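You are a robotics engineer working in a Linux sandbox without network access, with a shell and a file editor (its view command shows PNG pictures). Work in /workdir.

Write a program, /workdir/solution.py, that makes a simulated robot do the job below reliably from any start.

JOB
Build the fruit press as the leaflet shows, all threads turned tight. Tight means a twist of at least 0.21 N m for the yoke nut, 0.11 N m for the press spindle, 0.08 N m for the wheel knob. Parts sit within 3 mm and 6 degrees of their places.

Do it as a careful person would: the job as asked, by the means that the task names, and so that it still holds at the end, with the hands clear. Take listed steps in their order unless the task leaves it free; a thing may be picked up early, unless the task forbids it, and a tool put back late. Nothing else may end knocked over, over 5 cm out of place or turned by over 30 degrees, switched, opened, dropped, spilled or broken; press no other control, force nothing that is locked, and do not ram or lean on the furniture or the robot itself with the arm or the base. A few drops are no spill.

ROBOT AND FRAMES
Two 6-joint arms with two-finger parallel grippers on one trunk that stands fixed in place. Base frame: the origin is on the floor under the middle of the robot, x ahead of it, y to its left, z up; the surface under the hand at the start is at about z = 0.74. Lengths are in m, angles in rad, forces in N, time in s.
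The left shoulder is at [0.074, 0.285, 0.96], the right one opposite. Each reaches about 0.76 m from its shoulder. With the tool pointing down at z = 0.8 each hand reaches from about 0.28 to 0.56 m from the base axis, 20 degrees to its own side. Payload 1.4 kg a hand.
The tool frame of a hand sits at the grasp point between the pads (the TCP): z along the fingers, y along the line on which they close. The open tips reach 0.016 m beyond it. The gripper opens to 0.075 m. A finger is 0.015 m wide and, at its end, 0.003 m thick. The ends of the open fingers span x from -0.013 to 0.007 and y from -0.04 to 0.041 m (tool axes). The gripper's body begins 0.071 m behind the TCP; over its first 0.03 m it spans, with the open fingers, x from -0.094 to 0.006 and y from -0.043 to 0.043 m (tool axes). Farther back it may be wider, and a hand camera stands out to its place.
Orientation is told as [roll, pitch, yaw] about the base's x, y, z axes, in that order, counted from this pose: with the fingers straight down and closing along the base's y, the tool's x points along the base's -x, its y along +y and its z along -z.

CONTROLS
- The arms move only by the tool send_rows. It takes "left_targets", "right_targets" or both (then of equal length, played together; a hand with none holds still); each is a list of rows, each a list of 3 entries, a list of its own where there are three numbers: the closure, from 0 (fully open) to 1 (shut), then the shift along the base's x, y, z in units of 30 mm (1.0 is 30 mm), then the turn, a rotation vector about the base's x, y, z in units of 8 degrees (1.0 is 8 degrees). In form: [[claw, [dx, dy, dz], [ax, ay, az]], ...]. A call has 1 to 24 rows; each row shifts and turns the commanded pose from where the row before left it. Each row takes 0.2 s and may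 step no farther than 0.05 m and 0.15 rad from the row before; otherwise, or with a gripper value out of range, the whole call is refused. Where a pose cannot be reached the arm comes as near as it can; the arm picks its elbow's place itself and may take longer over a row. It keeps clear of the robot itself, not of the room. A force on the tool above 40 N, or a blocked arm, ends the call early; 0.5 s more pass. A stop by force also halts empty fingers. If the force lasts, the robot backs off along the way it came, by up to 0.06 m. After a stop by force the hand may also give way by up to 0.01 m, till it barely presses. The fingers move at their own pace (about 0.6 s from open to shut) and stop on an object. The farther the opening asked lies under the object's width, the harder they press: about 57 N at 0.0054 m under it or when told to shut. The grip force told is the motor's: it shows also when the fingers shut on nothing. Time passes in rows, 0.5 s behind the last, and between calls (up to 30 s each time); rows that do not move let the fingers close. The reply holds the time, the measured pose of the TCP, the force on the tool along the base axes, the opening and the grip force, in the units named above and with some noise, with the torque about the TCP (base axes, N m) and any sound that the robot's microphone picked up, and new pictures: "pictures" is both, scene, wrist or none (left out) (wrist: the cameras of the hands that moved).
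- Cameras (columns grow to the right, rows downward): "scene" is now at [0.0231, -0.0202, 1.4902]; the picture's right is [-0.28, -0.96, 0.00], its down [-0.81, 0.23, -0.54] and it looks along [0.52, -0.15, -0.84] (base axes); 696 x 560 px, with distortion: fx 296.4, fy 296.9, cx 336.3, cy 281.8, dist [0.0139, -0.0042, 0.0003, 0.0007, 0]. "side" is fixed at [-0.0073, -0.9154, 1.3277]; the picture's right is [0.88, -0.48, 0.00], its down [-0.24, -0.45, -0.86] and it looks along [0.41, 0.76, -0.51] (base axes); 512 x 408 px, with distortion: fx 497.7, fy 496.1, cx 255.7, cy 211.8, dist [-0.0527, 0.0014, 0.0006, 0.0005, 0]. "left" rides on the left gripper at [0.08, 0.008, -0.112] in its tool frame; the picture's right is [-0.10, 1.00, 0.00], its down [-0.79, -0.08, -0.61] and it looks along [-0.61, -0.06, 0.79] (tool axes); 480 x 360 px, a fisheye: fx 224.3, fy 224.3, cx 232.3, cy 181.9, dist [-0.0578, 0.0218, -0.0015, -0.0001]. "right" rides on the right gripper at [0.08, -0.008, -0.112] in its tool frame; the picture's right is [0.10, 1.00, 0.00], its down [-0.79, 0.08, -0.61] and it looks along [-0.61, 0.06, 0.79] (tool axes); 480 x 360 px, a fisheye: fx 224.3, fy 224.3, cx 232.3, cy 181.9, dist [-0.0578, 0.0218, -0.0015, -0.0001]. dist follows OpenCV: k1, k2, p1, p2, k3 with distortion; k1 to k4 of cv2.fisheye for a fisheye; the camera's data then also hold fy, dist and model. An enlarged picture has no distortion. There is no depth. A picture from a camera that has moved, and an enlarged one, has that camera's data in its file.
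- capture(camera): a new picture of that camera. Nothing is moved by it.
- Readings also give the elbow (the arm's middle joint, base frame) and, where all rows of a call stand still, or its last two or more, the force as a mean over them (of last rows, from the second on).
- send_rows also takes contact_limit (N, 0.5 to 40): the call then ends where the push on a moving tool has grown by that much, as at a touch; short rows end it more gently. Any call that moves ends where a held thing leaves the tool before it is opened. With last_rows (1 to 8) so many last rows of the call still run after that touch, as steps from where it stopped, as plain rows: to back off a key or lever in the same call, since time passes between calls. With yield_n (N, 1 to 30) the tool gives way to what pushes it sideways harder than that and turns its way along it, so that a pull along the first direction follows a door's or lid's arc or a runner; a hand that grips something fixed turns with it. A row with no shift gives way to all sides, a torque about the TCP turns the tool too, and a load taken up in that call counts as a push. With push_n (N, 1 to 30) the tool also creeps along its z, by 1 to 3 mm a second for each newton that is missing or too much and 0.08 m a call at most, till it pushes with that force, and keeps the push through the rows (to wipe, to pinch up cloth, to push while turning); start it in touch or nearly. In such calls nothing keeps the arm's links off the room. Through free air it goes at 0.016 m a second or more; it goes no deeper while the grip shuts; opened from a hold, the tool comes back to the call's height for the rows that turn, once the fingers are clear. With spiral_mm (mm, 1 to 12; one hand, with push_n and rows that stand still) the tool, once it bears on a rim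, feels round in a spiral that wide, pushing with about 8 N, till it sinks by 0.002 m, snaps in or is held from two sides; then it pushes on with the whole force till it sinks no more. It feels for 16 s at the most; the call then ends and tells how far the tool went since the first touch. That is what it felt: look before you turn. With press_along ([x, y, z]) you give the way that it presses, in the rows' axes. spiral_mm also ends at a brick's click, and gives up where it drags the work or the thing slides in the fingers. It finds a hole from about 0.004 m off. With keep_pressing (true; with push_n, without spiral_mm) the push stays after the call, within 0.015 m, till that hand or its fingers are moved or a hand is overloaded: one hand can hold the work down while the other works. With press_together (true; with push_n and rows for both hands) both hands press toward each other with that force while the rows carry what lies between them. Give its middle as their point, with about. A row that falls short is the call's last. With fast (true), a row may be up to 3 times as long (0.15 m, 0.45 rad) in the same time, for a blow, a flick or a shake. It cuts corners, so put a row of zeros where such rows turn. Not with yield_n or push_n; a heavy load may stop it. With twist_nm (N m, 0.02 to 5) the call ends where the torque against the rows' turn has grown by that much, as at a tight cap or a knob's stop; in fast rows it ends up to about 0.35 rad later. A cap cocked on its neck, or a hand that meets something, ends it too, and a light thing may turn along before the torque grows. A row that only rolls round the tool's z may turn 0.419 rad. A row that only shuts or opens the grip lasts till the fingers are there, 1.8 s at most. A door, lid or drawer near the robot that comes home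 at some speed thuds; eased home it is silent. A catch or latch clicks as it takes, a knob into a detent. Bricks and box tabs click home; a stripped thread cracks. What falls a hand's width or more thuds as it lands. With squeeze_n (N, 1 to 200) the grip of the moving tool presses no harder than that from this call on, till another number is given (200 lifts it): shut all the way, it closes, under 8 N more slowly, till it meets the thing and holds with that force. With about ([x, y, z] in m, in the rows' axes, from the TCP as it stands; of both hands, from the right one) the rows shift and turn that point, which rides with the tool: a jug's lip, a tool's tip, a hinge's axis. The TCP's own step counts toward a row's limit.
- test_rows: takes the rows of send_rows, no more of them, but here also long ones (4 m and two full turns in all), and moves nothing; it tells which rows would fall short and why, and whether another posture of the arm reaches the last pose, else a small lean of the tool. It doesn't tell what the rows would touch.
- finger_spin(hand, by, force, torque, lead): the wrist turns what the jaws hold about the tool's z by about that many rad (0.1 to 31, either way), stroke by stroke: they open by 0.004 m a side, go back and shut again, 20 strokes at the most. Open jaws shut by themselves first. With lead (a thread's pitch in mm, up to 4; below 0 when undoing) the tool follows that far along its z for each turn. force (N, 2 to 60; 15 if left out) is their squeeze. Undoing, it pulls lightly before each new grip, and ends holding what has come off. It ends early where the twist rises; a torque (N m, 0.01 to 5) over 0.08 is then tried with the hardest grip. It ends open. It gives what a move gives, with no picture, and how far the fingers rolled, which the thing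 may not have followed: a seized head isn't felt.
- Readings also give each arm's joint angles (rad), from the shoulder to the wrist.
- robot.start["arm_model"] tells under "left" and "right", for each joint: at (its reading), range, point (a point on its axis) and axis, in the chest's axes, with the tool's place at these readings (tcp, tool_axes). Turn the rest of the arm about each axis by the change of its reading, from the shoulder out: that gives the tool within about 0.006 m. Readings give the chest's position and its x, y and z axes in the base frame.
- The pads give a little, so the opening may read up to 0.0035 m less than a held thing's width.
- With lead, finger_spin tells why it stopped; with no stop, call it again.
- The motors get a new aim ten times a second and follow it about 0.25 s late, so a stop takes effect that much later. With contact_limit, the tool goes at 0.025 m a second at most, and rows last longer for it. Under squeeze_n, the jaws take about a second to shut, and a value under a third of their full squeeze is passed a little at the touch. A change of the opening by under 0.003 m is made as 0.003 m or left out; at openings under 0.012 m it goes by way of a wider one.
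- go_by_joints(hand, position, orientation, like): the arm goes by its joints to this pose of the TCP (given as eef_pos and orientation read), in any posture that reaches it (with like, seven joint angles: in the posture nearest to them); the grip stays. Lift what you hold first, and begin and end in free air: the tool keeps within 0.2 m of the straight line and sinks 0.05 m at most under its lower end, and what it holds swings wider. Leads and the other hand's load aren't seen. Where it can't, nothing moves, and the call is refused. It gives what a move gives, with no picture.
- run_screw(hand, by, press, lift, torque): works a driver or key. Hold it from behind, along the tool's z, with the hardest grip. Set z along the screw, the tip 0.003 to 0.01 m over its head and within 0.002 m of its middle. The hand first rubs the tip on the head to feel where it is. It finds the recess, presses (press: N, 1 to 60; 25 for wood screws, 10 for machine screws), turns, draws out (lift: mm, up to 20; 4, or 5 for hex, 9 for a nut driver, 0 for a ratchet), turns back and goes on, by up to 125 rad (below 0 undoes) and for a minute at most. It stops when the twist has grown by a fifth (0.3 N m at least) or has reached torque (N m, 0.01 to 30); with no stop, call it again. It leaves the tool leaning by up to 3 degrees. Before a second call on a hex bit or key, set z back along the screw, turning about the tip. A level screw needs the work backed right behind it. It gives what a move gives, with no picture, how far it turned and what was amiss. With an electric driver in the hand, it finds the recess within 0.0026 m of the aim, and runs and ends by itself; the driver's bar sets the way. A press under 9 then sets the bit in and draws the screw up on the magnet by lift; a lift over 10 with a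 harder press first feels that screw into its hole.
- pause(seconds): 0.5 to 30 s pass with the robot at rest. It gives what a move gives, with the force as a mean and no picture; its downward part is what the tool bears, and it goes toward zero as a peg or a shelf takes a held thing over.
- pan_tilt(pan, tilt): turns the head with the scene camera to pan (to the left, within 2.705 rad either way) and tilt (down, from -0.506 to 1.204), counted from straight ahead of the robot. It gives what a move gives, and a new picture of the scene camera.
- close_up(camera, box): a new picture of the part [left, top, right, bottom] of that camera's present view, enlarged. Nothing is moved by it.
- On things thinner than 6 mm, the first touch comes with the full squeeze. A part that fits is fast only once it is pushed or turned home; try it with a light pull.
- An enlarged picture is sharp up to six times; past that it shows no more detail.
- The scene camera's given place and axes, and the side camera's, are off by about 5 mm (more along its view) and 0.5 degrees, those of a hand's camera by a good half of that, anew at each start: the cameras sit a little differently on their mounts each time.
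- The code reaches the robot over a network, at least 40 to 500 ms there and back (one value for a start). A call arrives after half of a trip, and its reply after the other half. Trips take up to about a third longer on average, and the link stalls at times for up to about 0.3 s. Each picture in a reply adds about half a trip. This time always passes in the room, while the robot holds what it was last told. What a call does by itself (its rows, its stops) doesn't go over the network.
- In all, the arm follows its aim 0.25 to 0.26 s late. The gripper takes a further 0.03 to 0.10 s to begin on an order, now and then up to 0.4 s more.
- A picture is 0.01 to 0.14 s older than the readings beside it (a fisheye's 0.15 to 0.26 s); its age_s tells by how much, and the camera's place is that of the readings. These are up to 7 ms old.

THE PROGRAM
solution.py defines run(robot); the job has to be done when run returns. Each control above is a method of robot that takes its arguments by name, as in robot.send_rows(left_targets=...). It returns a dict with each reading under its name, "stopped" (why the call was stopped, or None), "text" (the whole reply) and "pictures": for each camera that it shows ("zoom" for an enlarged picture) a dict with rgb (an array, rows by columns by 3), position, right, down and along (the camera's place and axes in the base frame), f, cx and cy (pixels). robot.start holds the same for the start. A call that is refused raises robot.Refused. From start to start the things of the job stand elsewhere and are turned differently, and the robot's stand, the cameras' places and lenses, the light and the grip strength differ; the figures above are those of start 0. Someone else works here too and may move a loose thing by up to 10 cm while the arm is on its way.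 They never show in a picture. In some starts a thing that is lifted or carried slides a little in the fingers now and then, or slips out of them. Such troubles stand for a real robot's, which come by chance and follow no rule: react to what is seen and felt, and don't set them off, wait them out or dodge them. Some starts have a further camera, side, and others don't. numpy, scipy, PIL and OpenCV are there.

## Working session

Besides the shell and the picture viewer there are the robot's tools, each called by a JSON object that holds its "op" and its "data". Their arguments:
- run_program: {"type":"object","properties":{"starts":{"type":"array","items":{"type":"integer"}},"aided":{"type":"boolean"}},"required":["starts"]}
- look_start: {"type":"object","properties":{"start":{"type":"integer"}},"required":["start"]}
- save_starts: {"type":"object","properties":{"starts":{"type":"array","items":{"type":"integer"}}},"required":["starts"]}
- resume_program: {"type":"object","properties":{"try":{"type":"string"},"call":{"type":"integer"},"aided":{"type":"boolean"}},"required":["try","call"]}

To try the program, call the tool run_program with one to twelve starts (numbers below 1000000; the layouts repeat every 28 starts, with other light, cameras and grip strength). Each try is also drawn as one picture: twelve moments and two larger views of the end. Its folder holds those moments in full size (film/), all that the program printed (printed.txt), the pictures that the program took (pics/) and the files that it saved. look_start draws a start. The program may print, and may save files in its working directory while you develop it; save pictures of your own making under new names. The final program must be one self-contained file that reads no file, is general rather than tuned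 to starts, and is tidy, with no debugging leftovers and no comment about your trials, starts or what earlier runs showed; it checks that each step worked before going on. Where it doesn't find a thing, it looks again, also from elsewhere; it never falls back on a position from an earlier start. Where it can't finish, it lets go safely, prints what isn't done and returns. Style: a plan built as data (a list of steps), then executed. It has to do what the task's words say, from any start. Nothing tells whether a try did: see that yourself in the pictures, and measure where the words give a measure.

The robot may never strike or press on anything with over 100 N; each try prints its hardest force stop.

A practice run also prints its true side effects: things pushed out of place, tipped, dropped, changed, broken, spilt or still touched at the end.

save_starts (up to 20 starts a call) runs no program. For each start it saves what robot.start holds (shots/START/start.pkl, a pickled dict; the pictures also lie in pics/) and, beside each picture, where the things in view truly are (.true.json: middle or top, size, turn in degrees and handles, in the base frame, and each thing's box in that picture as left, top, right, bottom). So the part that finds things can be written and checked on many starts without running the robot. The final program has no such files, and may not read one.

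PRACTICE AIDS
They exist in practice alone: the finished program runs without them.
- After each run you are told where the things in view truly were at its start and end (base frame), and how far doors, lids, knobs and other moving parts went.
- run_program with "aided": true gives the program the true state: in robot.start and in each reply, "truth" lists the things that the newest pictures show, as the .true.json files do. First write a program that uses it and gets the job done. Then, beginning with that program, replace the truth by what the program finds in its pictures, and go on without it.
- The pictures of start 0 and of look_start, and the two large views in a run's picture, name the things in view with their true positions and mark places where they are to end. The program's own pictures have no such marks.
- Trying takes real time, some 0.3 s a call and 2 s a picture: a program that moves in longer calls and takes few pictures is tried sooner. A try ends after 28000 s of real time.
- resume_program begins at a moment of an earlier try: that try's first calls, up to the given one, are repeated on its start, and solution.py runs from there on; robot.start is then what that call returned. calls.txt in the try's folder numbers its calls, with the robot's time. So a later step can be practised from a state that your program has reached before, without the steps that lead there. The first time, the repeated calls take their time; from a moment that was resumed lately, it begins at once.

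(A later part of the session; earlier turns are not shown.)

```bash
cd /workdir && ls -la . src dev runs | head -150
```

```text
.:
total 48
drwxr-xr-x  9 agent agent 4096 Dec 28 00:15 .
drwxr-xr-x 22 root  root  4096 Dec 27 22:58 ..
drwxr-xr-x  3 agent agent 4096 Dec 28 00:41 dev
-rw-r--r--  1 agent agent  828 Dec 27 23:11 mont.py
drwxr-xr-x  2 agent agent 4096 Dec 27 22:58 pics
drwxr-xr-x 25 agent agent 4096 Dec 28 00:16 runs
drwxr-xr-x 22 agent agent 4096 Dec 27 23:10 shots
-rw-r--r--  1 agent agent  828 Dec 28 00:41 solution.py
drwxr-xr-x  2 agent agent 4096 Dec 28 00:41 src
drwxr-xr-x  3 agent agent 4096 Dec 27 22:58 start0
drwxr-xr-x  2 agent agent 4096 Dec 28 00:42 v

dev:
total 42880
drwxr-xr-x 3 agent agent     4096 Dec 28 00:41 .
drwxr-xr-x 9 agent agent     4096 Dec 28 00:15 ..
-rw-r--r-- 1 agent agent     4092 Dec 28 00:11 O0.pkl
drwxr-xr-x 2 agent agent     4096 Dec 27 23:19 __pycache__
-rw-r--r-- 1 agent agent     3234 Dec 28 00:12 ba.py
-rw-r--r-- 1 agent agent 43004347 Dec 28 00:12 ba1.pkl
-rw-r--r-- 1 agent agent     1594 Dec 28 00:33 c1.py
-rw-r--r-- 1 agent agent      822 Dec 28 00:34 c2.py
-rw-r--r-- 1 agent agent     2811 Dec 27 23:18 cam.py
-rw-r--r-- 1 agent agent     1249 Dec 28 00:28 e1.py
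-rw-r--r-- 1 agent agent   195002 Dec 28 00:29 e1_0.pkl
-rw-r--r-- 1 agent agent   195002 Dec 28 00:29 e1_1.pkl
-rw-r--r-- 1 agent agent   195002 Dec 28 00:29 e1_2.pkl
-rw-r--r-- 1 agent agent   195002 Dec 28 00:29 e1_3.pkl
-rw-r--r-- 1 agent agent     2827 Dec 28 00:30 e2.py
-rw-r--r-- 1 agent agent      420 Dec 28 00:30 e3.py
-rw-r--r-- 1 agent agent      928 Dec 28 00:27 f1.py
-rw-r--r-- 1 agent agent      859 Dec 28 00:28 f2.py
-rw-r--r-- 1 agent agent     1131 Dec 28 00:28 f3.py
-rw-r--r-- 1 agent agent     1039 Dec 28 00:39 g1.py
-rw-r--r-- 1 agent agent     4142 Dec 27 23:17 kin.py
-rw-r--r-- 1 agent agent     1113 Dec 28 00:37 lib.py
-rw-r--r-- 1 agent agent       42 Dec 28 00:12 mont_path.py
-rw-r--r-- 1 agent agent      902 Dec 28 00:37 s1.py
-rw-r--r-- 1 agent agent     1788 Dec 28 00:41 s2.py
-rw-r--r-- 1 agent agent     4665 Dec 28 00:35 shapes_p.py
-rw-r--r-- 1 agent agent     1106 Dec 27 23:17 t1.py
-rw-r--r-- 1 agent agent     1246 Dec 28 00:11 t2.py
-rw-r--r-- 1 agent agent     1905 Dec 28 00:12 t3.py
-rw-r--r-- 1 agent agent     1234 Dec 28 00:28 truthw.py
-rw-r--r-- 1 agent agent      458 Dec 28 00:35 w1.py

runs:
total 100
drwxr-xr-x 25 agent agent 4096 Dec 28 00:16 .
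drwxr-xr-x  9 agent agent 4096 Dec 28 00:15 ..
drwxr-xr-x  4 agent agent 4096 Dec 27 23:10 002_start0
drwxr-xr-x  4 agent agent 4096 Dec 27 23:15 003_start0
drwxr-xr-x  4 agent agent 4096 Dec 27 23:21 004_start0
drwxr-xr-x  4 agent agent 4096 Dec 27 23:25 005_start0
drwxr-xr-x  4 agent agent 4096 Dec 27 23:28 006_start0
drwxr-xr-x  4 agent agent 4096 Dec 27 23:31 007_start0
drwxr-xr-x  4 agent agent 4096 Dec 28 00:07 008_start0
drwxr-xr-x  4 agent agent 4096 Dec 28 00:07 008_start1
drwxr-xr-x  4 agent agent 4096 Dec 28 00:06 008_start10
drwxr-xr-x  4 agent agent 4096 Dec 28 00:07 008_start11
drwxr-xr-x  4 agent agent 4096 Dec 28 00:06 008_start2
drwxr-xr-x  4 agent agent 4096 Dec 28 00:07 008_start3
drwxr-xr-x  4 agent agent 4096 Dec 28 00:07 008_start4
drwxr-xr-x  4 agent agent 4096 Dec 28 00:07 008_start5
drwxr-xr-x  4 agent agent 4096 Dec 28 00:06 008_start6
drwxr-xr-x  4 agent agent 4096 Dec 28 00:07 008_start7
drwxr-xr-x  4 agent agent 4096 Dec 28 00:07 008_start8
drwxr-xr-x  4 agent agent 4096 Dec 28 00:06 008_start9
drwxr-xr-x  4 agent agent 4096 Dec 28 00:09 009_start0
drwxr-xr-x  4 agent agent 4096 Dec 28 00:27 010_start0
drwxr-xr-x  4 agent agent 4096 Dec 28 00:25 010_start1
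drwxr-xr-x  4 agent agent 4096 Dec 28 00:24 010_start2
drwxr-xr-x  4 agent agent 4096 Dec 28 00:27 010_start3

src:
total 80
drwxr-xr-x 2 agent agent  4096 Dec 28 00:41 .
drwxr-xr-x 9 agent agent  4096 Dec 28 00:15 ..
-rw-r--r-- 1 agent agent  5496 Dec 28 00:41 a_geometry.py
-rw-r--r-- 1 agent agent  8823 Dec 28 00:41 b_solids.py
-rw-r--r-- 1 agent agent  5757 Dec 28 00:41 c_parts.py
-rw-r--r-- 1 agent agent 14234 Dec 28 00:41 d_vision.py
-rw-r--r-- 1 agent agent  5357 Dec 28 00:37 e_survey.py
-rw-r--r-- 1 agent agent 12390 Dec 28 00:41 f_world.py
-rw-r--r-- 1 agent agent  2504 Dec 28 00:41 g_head.py
```

```bash
cd /workdir && wc -l src/*.py && cat src/a_geometry.py src/b_solids.py
```

```text
  173 src/a_geometry.py
  182 src/b_solids.py
  108 src/c_parts.py
  265 src/d_vision.py
  101 src/e_survey.py
  225 src/f_world.py
   55 src/g_head.py
 1109 total
"""Builds the fruit press of the leaflet with a two-armed robot.

Every part has a solid model whose edges are fitted to the pictures. The head camera finds the parts; the hand
cameras measure where a hand truly is, how a part lies in it and where it has to go. The job is a list of steps
(see make_plan); each step is checked before the next one begins.

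Hand frame: origin at the grasp point, x away from the hand's camera, y along the closing line, z up the fingers.
"""
import itertools
from dataclasses import dataclass, field

import cv2
import numpy as np
from scipy.spatial import ConvexHull
from scipy.spatial.transform import Rotation

MM = 0.001
DEG = np.pi / 180
UP = np.array([0.0, 0.0, 1.0])
TABLE_Z = 0.74
HANDS = ('left', 'right')

inv = np.linalg.inv
norm = np.linalg.norm


class Failed(Exception):
    """Something that the job needs did not work."""


# ---------------------------------------------------------------- poses

def rx(a):
    c, s = np.cos(a), np.sin(a)
    return np.array([[1, 0, 0], [0, c, -s], [0, s, c]])


def ry(a):
    c, s = np.cos(a), np.sin(a)
    return np.array([[c, 0, s], [0, 1, 0], [-s, 0, c]])


def rz(a):
    c, s = np.cos(a), np.sin(a)
    return np.array([[c, -s, 0], [s, c, 0], [0, 0, 1]])


def rexp(vector):
    return cv2.Rodrigues(np.array(vector, float))[0]


def rlog(R):
    return Rotation.from_matrix(R).as_rotvec()


def pose(p=(0, 0, 0), R=None):
    T = np.eye(4)
    T[:3, 3] = p
    if R is not None:
        T[:3, :3] = R
    return T


def flat(x, y, yaw=0.0, z=TABLE_Z):
    return pose((x, y, z), rz(yaw))


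def shifted(T, by):
    return pose(T[:3, 3] + by, T[:3, :3])


def raised(T, by):
    return shifted(T, UP * by)


def apply(T, points):
    return np.asarray(points, float) @ T[:3, :3].T + T[:3, 3]


def offset(twist):
    return pose(twist[:3], rexp(twist[3:]))


def twist_of(T):
    return np.r_[T[:3, 3], rlog(T[:3, :3])]


def adjoint(T):
    """Turns a small twist in the frame T into one in the frame that T is given in."""
    R = T[:3, :3]
    return np.block([[R, np.cross(T[:3, 3], R.T).T], [np.zeros((3, 3)), R]])


def blend(A, B, share):
    turn = rlog(B[:3, :3] @ A[:3, :3].T)
    return pose(A[:3, 3] + share * (B[:3, 3] - A[:3, 3]), rexp(share * turn) @ A[:3, :3])


def yaw_of(T):
    return np.arctan2(T[1, 0] - T[0, 1], T[0, 0] + T[1, 1])


def tilt_of(T):
    return np.arccos(np.clip(T[2, 2], -1, 1))


def wrap(angle, period=2 * np.pi):
    return (angle + period / 2) % period - period / 2


def heading(angle):
    return np.array([np.cos(angle), np.sin(angle), 0.0])


def bearing(vector):
    return np.arctan2(vector[1], vector[0])


# ---------------------------------------------------------------- arm kinematics
# Joints, alike for both arms: azimuth, shoulder, elbow, wrist pitch, wrist side tilt, roll.

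SHOULDER = {'left': np.array([0.06, 0.3, 0.96]), 'right': np.array([0.06, -0.3, 0.96])}
WRIST = np.array([0.044, 0.0, 0.1663])
UPPER_ARM, FOREARM, FOREARM_BEND, WRIST_LINK = 0.264, np.hypot(0.245, 0.06), np.arctan2(0.245, 0.06), 0.074
STRAIGHT_ELBOW = np.pi / 2 - FOREARM_BEND
JOINT_LOW = np.array([-2.58, -1.5359, STRAIGHT_ELBOW + 0.15, -1.5359, -1.5359, -2.0595])
JOINT_HIGH = np.array([2.58, 2.0595, 3.0543, 1.5359, 1.5359, 2.0595])


def chain(hand, q):
    """The hand's pose, and a point on and the direction of each joint's axis."""
    turn, pitch = rz(q[0]), q[1] + q[2] + q[3] - np.pi
    shoulder = SHOULDER[hand] + turn @ [0.02, 0, 0]
    elbow = shoulder + turn @ ry(q[1]) @ UP * UPPER_ARM
    knuckle = elbow + turn @ ry(q[1] + q[2] - STRAIGHT_ELBOW) @ UP * FOREARM
    link = turn @ ry(pitch)
    wrist = knuckle - link[:, 2] * WRIST_LINK
    R = link @ rx(q[4]) @ rz(q[5])
    points = np.array([SHOULDER[hand], shoulder, elbow, knuckle, wrist, wrist])
    axes = np.array([UP, turn[:, 1], turn[:, 1], turn[:, 1], link[:, 0], R[:, 2]])
    return pose(wrist - R @ WRIST, R), points, axes


def forward(hand, q):
    return chain(hand, q)[0]


def jacobian(hand, q):
    """How the grasp point moves and the hand turns with each joint, in the base's axes."""
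    T, points, axes = chain(hand, q)
    return np.vstack([np.cross(axes, T[:3, 3] - points).T, axes.T])


def inverse(hand, T):
    """Joint angles for one or many poses of the hand; beyond the arm's length the elbow comes out bent backwards."""
    wrist = T[..., :3, 3] + T[..., :3, :3] @ WRIST - SHOULDER[hand]
    azimuth = np.arctan2(wrist[..., 1], wrist[..., 0])
    c, s = np.cos(azimuth)[..., None], np.sin(azimuth)[..., None]
    outward, across = c * T[..., 0, :3] + s * T[..., 1, :3], c * T[..., 1, :3] - s * T[..., 0, :3]
    pitch = np.arctan2(outward[..., 2], T[..., 2, 2])
    x = np.hypot(wrist[..., 0], wrist[..., 1]) - 0.02 + WRIST_LINK * np.sin(pitch)
    z = wrist[..., 2] + WRIST_LINK * np.cos(pitch)
    cosine = (x * x + z * z - UPPER_ARM ** 2 - FOREARM ** 2) / (2 * UPPER_ARM * FOREARM)
    bend = np.arccos(np.clip(cosine, -1, 1)) - np.sqrt(np.maximum(2 * cosine - 2, 0))
    shoulder = np.arctan2(x, z) - np.arctan2(FOREARM * np.sin(bend), UPPER_ARM + FOREARM * np.cos(bend))
    elbow = bend + STRAIGHT_ELBOW
    return np.stack([azimuth, shoulder, elbow, pitch + np.pi - shoulder - elbow,
                     -np.arcsin(np.clip(across[..., 2], -1, 1)), np.arctan2(across[..., 0], across[..., 1])], -1)


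def joint_room(q):
    """How far the nearest joint is from its end (rad); below zero out of reach."""
    return np.minimum(q - JOINT_LOW, JOINT_HIGH - q).min(-1)

# ---------------------------------------------------------------- solid models (given in mm, kept in m)

EDGE_STEP = 1.2 * MM


def polygon(corners, apothem, phase=0.0):
    """A regular polygon; one of its sides faces the direction phase."""
    angles = phase + (np.arange(corners) + 0.5) * 2 * np.pi / corners
    return np.c_[np.cos(angles), np.sin(angles)] * apothem / np.cos(np.pi / corners)


def rectangle(length, width):
    return np.array([[1, 1], [-1, 1], [-1, -1], [1, -1]]) * [length / 2, width / 2]


def at(x=0.0, y=0.0, z=0.0, R=None):
    return pose(np.array([x, y, z]) * MM, R)


def line_points(a, b):
    count = max(1, int(norm(b - a) / EDGE_STEP))
    points = a + np.outer((np.arange(count) + 0.5) / count, b - a)
    return np.c_[points, np.tile((b - a) / norm(b - a), (count, 1))]


def outline_points(outline, z):
    if np.isscalar(outline):
        count = max(12, int(2 * np.pi * outline / EDGE_STEP))
        angles = np.arange(count) * 2 * np.pi / count
        c, s = np.cos(angles), np.sin(angles)
        return np.c_[outline * c, outline * s, np.full(count, z), -s, c, np.zeros(count)]
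    corners = np.c_[outline, np.full(len(outline), z)]
    return np.vstack([line_points(a, b) for a, b in zip(corners, np.roll(corners, -1, 0))])


def side_planes(outline, inscribed):
    if np.isscalar(outline):
        corners = 12 if outline < 10 * MM else 32
        outline = polygon(corners, outline * (np.cos(np.pi / corners) if inscribed else 1))
    along = np.roll(outline, -1, 0) - outline
    normals = np.c_[along[:, 1], -along[:, 0]] / norm(along, axis=1, keepdims=True)
    return np.c_[normals, np.zeros(len(outline)), -(normals * outline).sum(1)]


@dataclass
class Solid:
    """A convex body less an optional convex hole, both as planes (n, d) with n.p + d < 0 inside."""
    planes: np.ndarray
    hole: np.ndarray
    edges: np.ndarray        # rows of a point and a direction, on edges that show in pictures
    skin: np.ndarray         # points on its surface
    barrel: tuple = None     # ends and radius of a round side, whose outline depends on the view

    def __post_init__(self):
        self.centre = (self.skin.min(0) + self.skin.max(0)) / 2
        self.radius = norm(self.skin - self.centre, axis=1).max()

    def mark(self, radius, places):
        """Adds the edges of round holes that only need to be seen."""
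        rim = outline_points(radius * MM, 0)
        self.edges = np.vstack([self.edges] + [np.c_[apply(place, rim[:, :3]), rim[:, 3:]] for place in places])

    def moved(self, T):
        edges = np.c_[apply(T, self.edges[:, :3]), self.edges[:, 3:] @ T[:3, :3].T]
        return Solid(self.planes @ inv(T), None if self.hole is None else self.hole @ inv(T), edges,
                     apply(T, self.skin), self.barrel and (*apply(T, self.barrel[:2]), self.barrel[2]))

    def depth(self, points):
        """About how deep the points lie inside; below zero outside."""
        depth = -(points @ self.planes[:, :3].T + self.planes[:, 3]).max(1)
        return depth if self.hole is None else np.minimum(depth, (points @ self.hole[:, :3].T + self.hole[:, 3]).max(1))

    def heights(self, T, x, y):
        """With the solid at T: the height of its top over the points (x, y), or -inf where it is not."""
        def sides(planes):
            planes = planes @ inv(T)
            return x[..., None] * planes[:, 0] + y[..., None] * planes[:, 1] + planes[:, 3], planes[:, 2]
        level, slope = sides(self.planes)
        z = -level / np.where(np.abs(slope) < 1e-6, 1e-6, slope)
        top = np.where(slope > -1e-6, z, np.inf).min(-1)
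        there = top > np.where(slope <= -1e-6, z, -np.inf).max(-1)
        if self.hole is not None and abs(T[2, 2]) > 0.99:
            level, slope = sides(self.hole)
            there &= (level + np.where(there, top, 0)[..., None] * slope).max(-1) > 0
        return np.where(there, top, -np.inf)

    def hides(self, points, eye):
        """Which of the points it hides from the eye."""
        def span(planes, margin):
            start = points @ planes[:, :3].T + planes[:, 3] + margin
            rate = planes[:, :3] @ eye + planes[:, 3] + margin - start
            crossing = -start / np.where(np.abs(rate) < 1e-9, 1e-9, rate)
            return (np.where(rate <= -1e-9, crossing, 0).max(1).clip(0),
                    np.where(rate > -1e-9, crossing, 1).min(1).clip(max=1))
        enter, leave = span(self.planes, 0.15 * MM)
        inside = (leave - enter).clip(0)
        if self.hole is not None:
            hole_enter, hole_leave = span(self.hole, -0.15 * MM)
            inside -= (np.minimum(leave, hole_leave) - np.maximum(enter, hole_enter)).clip(0)
        return inside * norm(points - eye, axis=1) > 0.1 * MM


def prism(outline, z0, z1, hole=None, place=None, show='tbsTBS'):
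    """An upright prism of a polygon or a circle (its radius).

    show names the edges to look for in pictures: top, bottom and side, in capitals those of the hole."""
    z0, z1 = z0 * MM, z1 * MM
    edges, skin, barrel = [np.zeros((0, 6))], [], None
    for shape, letters in ((outline, 'tbs'), (hole, 'TBS')):
        if shape is None:
            continue
        shape = shape * MM
        edges += [outline_points(shape, z) for z, letter in zip((z1, z0), letters) if letter in show]
        skin += [outline_points(shape, z)[::3, :3] for z in np.linspace(z0, z1, 2 + int((z1 - z0) / 0.006))]
        if letters[2] in show and not np.isscalar(shape):
            edges += [line_points(np.r_[corner, z0], np.r_[corner, z1]) for corner in shape]
        elif letters[2] == 's' and 's' in show:
            barrel = (UP * z0, UP * z1, shape)
    planes = np.vstack([side_planes(outline * MM, True), [0, 0, 1, -z1], [0, 0, -1, z0]])
    solid = Solid(planes, None if hole is None else side_planes(hole * MM, False), np.vstack(edges), np.vstack(skin),
                  barrel)
    return solid if place is None else solid.moved(place)


def hull(corners, shown=()):
    """The convex hull of the corners; shown lists pairs of corners whose edge is to be looked for."""
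    corners = np.array(corners, float) * MM
    planes = np.unique(ConvexHull(corners).equations.round(7), axis=0)
    skin = np.vstack([line_points(a, b)[::4, :3] for a, b in itertools.combinations(corners, 2)] + [corners])
    skin = skin[(skin @ planes[:, :3].T + planes[:, 3]).max(1) > -0.2 * MM]
    skin = skin[np.unique((skin / 0.004).round(), axis=0, return_index=True)[1]]
    edges = np.vstack([np.zeros((0, 6))] + [line_points(corners[a], corners[b]) for a, b in shown])
    return Solid(planes, None, edges, np.vstack([skin, corners]))


class Shape:
    """A rigid union of solids. Its origin is the middle of its foot."""

    def __init__(self, solids):
        self.solids = solids
        self.edges = np.vstack([solid.edges for solid in solids])
        self.skin = np.vstack([solid.skin for solid in solids])
        self.centre = (self.skin.min(0) + self.skin.max(0)) / 2
        self.radius = norm(self.skin - self.centre, axis=1).max()
        self.height = self.skin[:, 2].max()

    def cloud(self, step):
        """Points all over its surface, about that far apart."""
        grid = np.stack(np.meshgrid(*map(np.arange, self.skin.min(0) + 1e-4, self.skin.max(0), [step] * 3)), -1)
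        grid = grid.reshape(-1, 3)
        depth = np.max([solid.depth(grid) for solid in self.solids], 0)
        points = np.vstack([self.skin[::-1], grid[(depth > 0) & (depth < step)]])
        return points[np.unique((points / step * 1.3).round(), axis=0, return_index=True)[1]]

    def edges_from(self, eye):
        rows = [self.edges]
        for low, high, radius in (solid.barrel for solid in self.solids if solid.barrel):
            axis = (high - low) / norm(high - low)
            toward = eye - low - axis * np.dot(eye - low, axis)
            cosine = radius / max(norm(toward), 1e-9)
            if cosine < 0.7:
                toward /= norm(toward)
                for side in (-1, 1):
                    out = radius * (cosine * toward + side * np.sqrt(1 - cosine ** 2) * np.cross(axis, toward))
                    rows.append(line_points(low + out, high + out))
        return np.vstack(rows)

    def hides(self, points, eye):
        rays = points - eye
        rays /= norm(rays, axis=1, keepdims=True)
        hidden = np.zeros(len(points), bool)

        def passing(thing, among):
            toward = thing.centre - eye
            return among[toward @ toward - (rays[among] @ toward) ** 2 < thing.radius ** 2]
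        near = passing(self, np.arange(len(points)))
        for solid in self.solids if len(near) else ():
            some = passing(solid, near[~hidden[near]])
            if len(some):
                hidden[some] = solid.hides(points[some], eye)
        return hidden
```

```bash
cd /workdir && cat src/c_parts.py
```

```text
# ---------------------------------------------------------------- the parts (mm)

POST_X, POST_SHOULDER, STUD_TOP, DISH_FLOOR = 94.2, 145.0, 172.0, 21.5
SIEVE_FLOOR, SIEVE_TOP, STAVE_RING, STAVE_LENGTH = 4.0, 17.5, 49.3, 76.0
HOOP_SKIRT, BLOCK_TOP, CAP_SOCKET, YOKE_TOP, BUSH_TOP = 12.0, 84.0, 10.0, 16.0, 24.0
HEX_FOOT, HEX_TOP, SQUARE_TOP, SPINDLE_TOP, WHEEL_TOP = 60.0, 80.0, 90.0, 103.0, 12.0
RACK_FLOOR, HOLDER_FLOOR = 8.0, 7.0

# log(red / green) and log(blue / green), less the table's, and how far each may stray
COLOURS = {'table': (0, 0, 0.1, 0.1), 'cream': (0.14, -0.23, 0.08, 0.09), 'steel': (0.12, -0.13, 0.07, 0.08),
           'green': (-0.42, -0.25, 0.2, 0.25), 'wood': (0.41, -0.52, 0.12, 0.15), 'brown': (0.42, -0.33, 0.13, 0.13),
           'copper': (0.62, -0.55, 0.17, 0.22), 'brass': (0.32, -1.1, 0.17, 0.35), 'red': (1.4, -0.3, 0.4, 0.3),
           'black': (0.1, -0.1, 0.12, 0.12)}


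def around(count, place, phase=0.0):
    """Copies of a place, evenly turned about z."""
    return [at(R=rz(phase + 2 * np.pi * k / count)) @ place for k in range(count)]


def base_shape():
    solids = [prism(79.8, 18.5, 33, 75.1, show='tT'), prism(75.1, 3, DISH_FLOOR, show='t'),
              prism(5, 0, 22, place=at(0, -80, 17, rx(np.pi / 2)), show='s')]
    solids += [prism(rectangle(4.4, 11), DISH_FLOOR, 25.6, place=place, show='tb')
               for place in around(4, at(64.4), np.pi / 4)]
    for side in around(2, at()):
        solids += [prism(rectangle(31.4, 28.5), 0, 20.8, place=side @ at(93.7), show='tb'),
                   prism(7.4, 20.8, POST_SHOULDER, place=side @ at(POST_X)),
                   prism(3.8, POST_SHOULDER, STUD_TOP, place=side @ at(POST_X), show='ts')]
    return Shape(solids)


def sieve_shape():
    side = np.array([[44.5, 12.4], [53.5, 12.4]])
    wedge = np.vstack([side, (side * [1, -1] @ rz(np.pi / 5)[:2, :2].T)[::-1]])
    solids = [prism(60.6, 0, SIEVE_FLOOR, show='t'),
              prism(polygon(10, 56.6), SIEVE_FLOOR, SIEVE_TOP, polygon(10, 55.4), show='tbsT'),
              prism(polygon(10, 44.2), SIEVE_FLOOR, SIEVE_TOP, polygon(10, 43), show='tTBS')]
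    solids += [prism(wedge, SIEVE_FLOOR, 16, place=place, show='t') for place in around(10, at())]
    solids[0].mark(1.6, [place for ring in (1, 2, 3) for place in around(6 * ring, at(10.95 * ring, z=SIEVE_FLOOR))])
    return Shape(solids)


def rack_shape():
    return Shape([prism(rectangle(95.7, 272.4), 0, RACK_FLOOR, show='b'),
                  prism(rectangle(46.5, 272.4), RACK_FLOOR, 23.7, show='ts')]
                 + [prism(rectangle(14.9, 272.4), RACK_FLOOR, 23.7, place=place, show='ts')
                    for place in around(2, at(40.4))])


def yoke_shape():
    bar = prism(rectangle(214.3, 26), 0, YOKE_TOP)
    bar.mark(4.4, around(2, at(POST_X, z=YOKE_TOP)))
    return Shape([bar, prism(12.6, YOKE_TOP, BUSH_TOP, 8.8, show='tbsT')])


def spindle_shape():
    return Shape([prism(5.5, 0, 30, show='bs'), prism(6.8, 30, HEX_FOOT, show='bs'),
                  prism(polygon(6, 11), HEX_FOOT, HEX_TOP), prism(rectangle(10, 10), HEX_TOP, SQUARE_TOP),
                  prism(3, SQUARE_TOP, SPINDLE_TOP)])


def wheel_shape():
    return Shape([prism(45, 0, WHEEL_TOP, 36), prism(rectangle(19, 19), 0, WHEEL_TOP, rectangle(11, 11))]
                 + [prism(rectangle(27, 7), 2, 10, place=place, show='tb') for place in around(4, at(22.7))])


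def pinch(x, y, z, axis_deg, width):
    """A place for the pads: a frame between them whose y is the closing line, and the width there."""
    return at(x, y, z, rz((axis_deg - 90) * DEG)), width * MM


@dataclass(eq=False)
class Kind:
    """What is known of a part before it is seen."""
    name: str
    shape: Shape
    colours: tuple
    looks: int               # turns about z at which it looks the same; 0 where it is round
    folds: int               # turns about z at which it fits the hand and its place
    pinches: tuple = ()
    twins: int = 1           # further turns at which it looks much the same
    rests: tuple = ()        # how it may lie after a fall


BASE = Kind('base', base_shape(), ('cream', 'green'), 1, 24, (pinch(77.5, 0, 31, 0, 4.7),), 4)
SIEVE = Kind('sieve', sieve_shape(), ('steel',), 2, 10, (pinch(49.8, 0, 15, 0, 13.6),), 5)
STAVE = Kind('stave', Shape([prism(rectangle(7.8, 23.6), 0, STAVE_LENGTH)]), ('wood',), 2, 2,
             (pinch(0, 0, 69, 0, 8),))
HOOP = Kind('hoop', Shape([prism(polygon(10, 58.6), HOOP_SKIRT, 15, polygon(10, 45.9), show='tTB'),
                           prism(polygon(10, 58.6), 0, HOOP_SKIRT, polygon(10, 55), show='bs')]),
            ('steel',), 10, 10, (pinch(52.2, 0, 13, 0, 12.7),))
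BLOCK = Kind('block', Shape([prism(40.1, 0, 13.5), prism(13.8, 13.5, BLOCK_TOP)]), ('wood',), 0, 24,
             (pinch(0, 0, 76, 0, 27.6),))
CAP = Kind('cap', Shape([prism(17.1, 0, 17)]), ('copper',), 0, 24, (pinch(0, 0, 12, 0, 34.2),))
YOKE = Kind('yoke', yoke_shape(), ('green', 'brass'), 2, 2, (pinch(0, 0, 11, 90, 26),))
NUT = Kind('nut', Shape([prism(14.9, 0, 13.6, 4.1, show='tbsT')]), ('brass',), 0, 24, (pinch(0, 0, 11, 0, 29.8),))
SPINDLE = Kind('spindle', spindle_shape(), ('steel',), 2, 6, (pinch(0, 0, 70, 0, 22),), 12)
WHEEL = Kind('wheel', wheel_shape(), ('red',), 4, 4, (pinch(28.6, 28.6, 11, 45, 9),))
KNOB = Kind('knob', Shape([prism(13.1, 0, 14.2), prism(9, 13.2, 14.2, show='t')]), ('black',), 0, 24,
            (pinch(0, 0, 11, 0, 26.2),))
RACK = Kind('rack', rack_shape(), ('brown', 'wood'), 2, 2)
HOLDER = Kind('holder', Shape([prism(rectangle(61, 61), 0, HOLDER_FLOOR, show='tb'),
                               prism(15.5, HOLDER_FLOOR, 34, 6.8, show='tbsT')]), ('brown',), 4, 4)

RACK_SLOTS = [at(row, 55 * k, RACK_FLOOR) for row in (-28.1, 28.1) for k in range(-2, 3)]
```

```bash
cd /workdir && cat src/d_vision.py
```

```text
# ---------------------------------------------------------------- pictures

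class View:
    """A picture with its camera."""

    def __init__(self, picture):
        self.rgb = picture['rgb']
        self.size = np.array(self.rgb.shape[1::-1])
        self.focal = np.array([picture['f'], picture.get('fy', picture['f'])])
        self.centre = np.array([picture['cx'], picture['cy']])
        self.model, self.dist = picture.get('model'), picture.get('dist')
        u, _, v = np.linalg.svd(np.c_[picture['right'], picture['down'], picture['along']])
        self.pose = pose(picture['position'], u @ v)
        smooth = cv2.GaussianBlur(self.rgb.astype(np.float32), (0, 0), 0.7)
        self.gx = cv2.Sobel(smooth, cv2.CV_32F, 1, 0, scale=1 / 8)
        self.gy = cv2.Sobel(smooth, cv2.CV_32F, 0, 1, scale=1 / 8)
        self.faint = max(1.5, 1.7 * np.median(np.sqrt((self.gx ** 2 + self.gy ** 2).sum(2))[::3, ::3]))
        self._edge_maps = None

    def _pixels(self, local):
        k = self.dist
        if self.model == 'fisheye':
            r = norm(local[..., :2], axis=-1, keepdims=True) + 1e-12
            angle = np.arctan2(r, local[..., 2:])
            plane = local[..., :2] / r * angle * np.polyval([*k[::-1], 1], angle ** 2)
        else:
            plane = local[..., :2] / np.maximum(local[..., 2:], 1e-3)
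            if self.model == 'radial':
                a, b = plane[..., :1], plane[..., 1:]
                r2 = np.minimum(a * a + b * b, 3)
                plane = plane * (1 + k[0] * r2 + k[1] * r2 * r2) + np.concatenate(
                    [2 * k[2] * a * b + k[3] * (r2 + 2 * a * a), k[2] * (r2 + 2 * b * b) + 2 * k[3] * a * b], -1)
        return plane * self.focal + self.centre

    def project(self, points):
        return self._pixels((np.asarray(points, float) - self.pose[:3, 3]) @ self.pose[:3, :3])

    def slopes(self, points):
        """The points' pixels, and how these move with the points (n by 2 by 3)."""
        pixels = self.project(points)
        return pixels, np.stack([(self.project(points + step) - pixels) / 1e-5 for step in np.eye(3) * 1e-5], -1)

    def inside(self, pixels, border=3):
        within = ((pixels >= border) & (pixels <= self.size - 1 - border)).all(-1)
        if self.model == 'fisheye':
            within &= norm((pixels - self.centre) / self.focal, axis=-1) < 1.02
        return within

    def colours(self, pixels):
        where = np.clip(np.round(pixels).astype(int), 0, self.size - 1)
        return self.rgb[where[..., 1], where[..., 0]].astype(float)

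    def _strength(self, across2, along2):
        power = np.maximum(across2 - 2 * along2, 0)
        return power / (power + 4 * self.faint ** 2) * (power > self.faint ** 2)

    def edges_across(self, pixels, normals, reach, keep=4):
        """The strongest edges on a line through each pixel: their offsets along the normal, and strengths."""
        steps = np.arange(-reach - 1, reach + 1.01, 0.5, dtype=np.float32)
        grid = (pixels[:, None] + steps[:, None] * normals[:, None]).astype(np.float32)
        gx, gy = (cv2.remap(g, grid, None, cv2.INTER_CUBIC) for g in (self.gx, self.gy))
        nx, ny = normals[:, :1, None].astype(np.float32), normals[:, 1:, None].astype(np.float32)
        across, along = ((gx * nx + gy * ny) ** 2).sum(2), ((gy * nx - gx * ny) ** 2).sum(2)
        before, here, after = across[:, :-2], across[:, 1:-1], across[:, 2:]
        strength = self._strength(here, along[:, 1:-1]) * ((here >= before) & (here > after))
        where = steps[1:-1] + 0.25 * (after - before) / np.maximum(2 * here - before - after, 1e-6)
        best = np.argsort(-strength * (1 - 0.3 * (steps[1:-1] / reach) ** 2), 1)[:, :keep]
        return np.take_along_axis(where, best, 1).clip(-99, 99), np.take_along_axis(strength, best, 1)

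    def edge_maps(self):
        """For eight directions, how much each pixel's neighbourhood stands out by an edge across that direction."""
        if self._edge_maps is None:
            xx, xy, yy = (self.gx ** 2).sum(2), (self.gx * self.gy).sum(2), (self.gy ** 2).sum(2)
            maps = []
            for angle in np.arange(8) * np.pi / 8:
                c, s = np.float32(np.cos(angle)), np.float32(np.sin(angle))
                across = c * c * xx + 2 * c * s * xy + s * s * yy
                edges = self._strength(across, 1.5 * (xx + yy - across)).astype(np.float32)
                near = cv2.GaussianBlur(cv2.dilate(edges, np.ones((3, 3))), (0, 0), 1.0)
                maps.append(near - 0.5 * cv2.blur(near, (21, 21)))
            self._edge_maps = np.pad(np.array(maps), ((0, 0), (1, 1), (1, 1)))
        return self._edge_maps


# ---------------------------------------------------------------- fitting models to a picture

@dataclass(eq=False)
class Freedom:
    """How far something may lie from where it is thought to be: columns of spread are twists in the pivot frame."""
    pivot: np.ndarray
    spread: np.ndarray

    def motion(self, amounts):
        return self.pivot @ offset(self.spread @ amounts) @ inv(self.pivot)

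    def rates(self, points):
        """How the points move with each column (n by 3 by columns)."""
        shifts, turns = self.pivot[:3, :3] @ self.spread[:3], self.pivot[:3, :3] @ self.spread[3:]
        return shifts + np.cross(turns.T, (points - self.pivot[:3, 3])[:, None]).transpose(0, 2, 1)


def freedom(pivot, shift_mm, turn_deg):
    spread = np.diag(np.r_[np.broadcast_to(shift_mm, 3) * MM, np.broadcast_to(turn_deg, 3) * DEG])
    return Freedom(pivot, spread[:, spread.any(0)])


@dataclass(eq=False)
class Item:
    """A shape in a fit. It moves with its freedoms; one that rides on the hand keeps its place in the picture."""
    shape: Shape
    pose: np.ndarray
    freedoms: tuple = ()
    rides: bool = False
    seen: int = 0            # edge points in view
    match: float = 0.0       # share of them that lie on an edge of the picture


class Fit:
    """Moves a camera and some items, within their freedoms, till the items' edges lie on those of a picture."""
    SPACING = 3.0            # px between edge points
    NOISE = 1.2              # px; allows for errors that neighbouring points share

    def __init__(self, view, items, camera=None, screens=()):
        self.view, self.items, self.camera, self.screens = view, items, camera, list(screens)
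        self.columns, count = {}, 0
        for free in ([camera] if camera else []) + [f for item in items for f in item.freedoms]:
            if free not in self.columns:
                self.columns[free] = slice(count, count + free.spread.shape[1])
                count += free.spread.shape[1]
        self.amounts, self.covariance, self.score = np.zeros(count), np.eye(count), 0.0

    def moved(self, free):
        return free.motion(self.amounts[self.columns[free]]) if free else np.eye(4)

    def pose_of(self, item):
        """The item's fitted pose; for one that rides, as it would be with the camera unmoved."""
        T = item.pose
        for free in item.freedoms[::-1]:
            T = self.moved(free) @ T
        return T

    def _apparent(self, item):
        return self.pose_of(item) if item.rides else inv(self.moved(self.camera)) @ self.pose_of(item)

    def _sample(self):
        """Picks the edge points that are in view."""
        eye, poses = self.view.pose[:3, 3], [self._apparent(item) for item in self.items + self.screens]
        local, owner = [], []
        for index, (item, T) in enumerate(zip(self.items, poses)):
            edges = item.shape.edges_from(apply(inv(T), eye))
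            scale = self.view.focal[0] / norm(apply(T, item.shape.centre) - eye)
            edges = edges[::max(1, int(round(self.SPACING / (scale * EDGE_STEP))))]
            points = apply(T, edges[:, :3])
            rays = (points - eye) / norm(points - eye, axis=1, keepdims=True)
            good = self.view.inside(self.view.project(points)) & (rays @ self.view.pose[:3, 2] > 0.2)
            good &= np.abs((rays * (edges[:, 3:] @ T[:3, :3].T)).sum(1)) < 0.96
            local.append(edges[good])
            owner.append(np.full(good.sum(), index))
        self.local, self.owner = np.vstack(local), np.concatenate(owner)
        points, visible = self._points()[0], np.ones(len(self.owner), bool)
        for item, T in zip(self.items + self.screens, poses):
            back = inv(T)
            visible[visible] = ~item.shape.hides(apply(back, points[visible]), apply(back, eye))
        self.local, self.owner = self.local[visible], self.owner[visible]
        return len(self.owner) >= 8

    def count(self):
        """How many edge points are in view."""
        self._sample()
        return len(self.owner)

    def _points(self):
        poses = np.array([self._apparent(item) for item in self.items])[self.owner]
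        return (np.einsum('nij,nj->ni', poses[:, :3, :3], self.local[:, :3]) + poses[:, :3, 3],
                np.einsum('nij,nj->ni', poses[:, :3, :3], self.local[:, 3:]))

    def _linearise(self):
        """The points' pixels, the edges' normals there, and how the pixels move with the amounts."""
        points, directions = self._points()
        pixels, slopes = self.view.slopes(points)
        along = np.einsum('nij,nj->ni', slopes, directions)
        normals = np.c_[-along[:, 1], along[:, 0]] / (norm(along, axis=1, keepdims=True) + 1e-12)
        rates = np.zeros((len(points), 3, len(self.amounts)))
        camera = self.moved(self.camera)
        for index, item in enumerate(self.items):
            mine = np.flatnonzero(self.owner == index)
            for free in item.freedoms if len(mine) else ():
                rates[mine, :, self.columns[free]] = (free.rates(points[mine]) if item.rides else
                                                      camera[:3, :3].T @ free.rates(apply(camera, points[mine])))
        if self.camera:
            fixed = ~np.array([item.rides for item in self.items])[self.owner]
            rates[fixed, :, self.columns[self.camera]] = -self.camera.rates(points[fixed])
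        return pixels, normals, slopes @ rates

    def refine(self, reaches=(5, 2.5), resample=True):
        """Pulls the edges onto those of the picture, from as many pixels away as the first reach."""
        for reach in reaches:
            if resample and not self._sample():
                self.score = 0.0
                for item in self.items:
                    item.seen, item.match = 0, 0.0
                return self
            pixels, normals, rates = self._linearise()
            where, strength = self.view.edges_across(pixels, normals, reach)
            J, start = np.einsum('ni,nik->nk', normals, rates), self.amounts.copy()
            for width in np.geomspace(reach / 1.7, 0.7, 7):
                misses = where - (J @ (self.amounts - start))[:, None]
                pull = strength * np.exp(-0.5 * (misses / width) ** 2)
                weight = pull.sum(1) / (pull.sum(1) + 0.15) / max(self.NOISE, width) ** 2
                miss = (pull * misses).sum(1) / (pull.sum(1) + 1e-9)
                information = J.T @ (J * weight[:, None]) + np.eye(len(start))
                self.amounts = self.amounts + np.linalg.solve(information, J.T @ (weight * miss) - self.amounts)
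        self.covariance = inv(information)
        misses = where - (J @ (self.amounts - start))[:, None]
        self.hits = (np.minimum(2 * strength, 1) * np.exp(-0.5 * (misses / 0.9) ** 2)).max(1)
        self.score = self.hits.sum() - 0.25 * len(self.hits) - 0.5 * self.amounts @ self.amounts
        for index, item in enumerate(self.items):
            mine = self.hits[self.owner == index]
            item.seen, item.match = len(mine), mine.mean() if len(mine) else 0.0
        return self

    def search(self, tries=4, budget=12000):
        """Tries a grid over the freedoms that move the picture most, then refines the best places."""
        if not self._sample():
            return self.refine()
        pixels, normals, rates = (a[::max(1, len(self.owner) // 350)] for a in self._linearise())
        _, sizes, ways = np.linalg.svd(rates.reshape(-1, len(self.amounts)) / np.sqrt(len(pixels)), False)
        step = 2.0
        while np.prod(2 * np.floor(3 * sizes / step) + 1) > budget:
            step *= 1.1
        counts = np.floor(3 * sizes / step).astype(int)
        used = np.flatnonzero(counts)
        if not len(used):
            return self.refine()
        grid = np.array(list(itertools.product(*(range(-n, n + 1) for n in counts[used]))), float)
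        grid = grid[norm(grid * step / sizes[used], axis=1) < 3.3]
        amounts = grid * step / sizes[used] @ ways[used]
        shifts = (rates @ ways[used].T * step / sizes[used]).astype(np.float32) @ grid.T.astype(np.float32)
        columns, rows = (np.clip(shifts[:, k] + (pixels[:, k, None] + 1.5).astype(np.float32), 0,
                                 self.view.size[k] + 1).astype(np.int32) for k in (0, 1))
        direction = np.round(np.arctan2(normals[:, 1], normals[:, 0]) / (np.pi / 8)).astype(int) % 8
        scores = self.view.edge_maps()[direction[:, None], rows, columns].mean(0) - 0.002 * (amounts ** 2).sum(1)
        start, results, top = self.amounts, [], scores.max()
        for _ in range(tries):
            best = scores.argmax()
            if results and scores[best] < 0.7 * top:
                break
            self.amounts = start + amounts[best]
            self.refine((max(4, 1.5 * step), 2.5), resample=False)
            results.append((self.score, self.amounts))
            scores[norm(grid - grid[best], axis=1) < 2.5] = -9
        self.amounts = max(results, key=lambda result: result[0])[1]
        return self.refine((3, 2))

    def doubt(self, item, point):
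        """The uncertainty (m) of a point of an item, given in its frame, as seen from the camera."""
        where = apply(self._apparent(item), point)[None]
        rates = np.zeros((3, len(self.amounts)))
        for free in item.freedoms:
            rates[:, self.columns[free]] = free.rates(where)[0]
        if self.camera and not item.rides:
            rates[:, self.columns[self.camera]] = -self.camera.rates(where)[0]
        return np.sqrt(np.linalg.eigvalsh(rates @ self.covariance @ rates.T)[-1])
```

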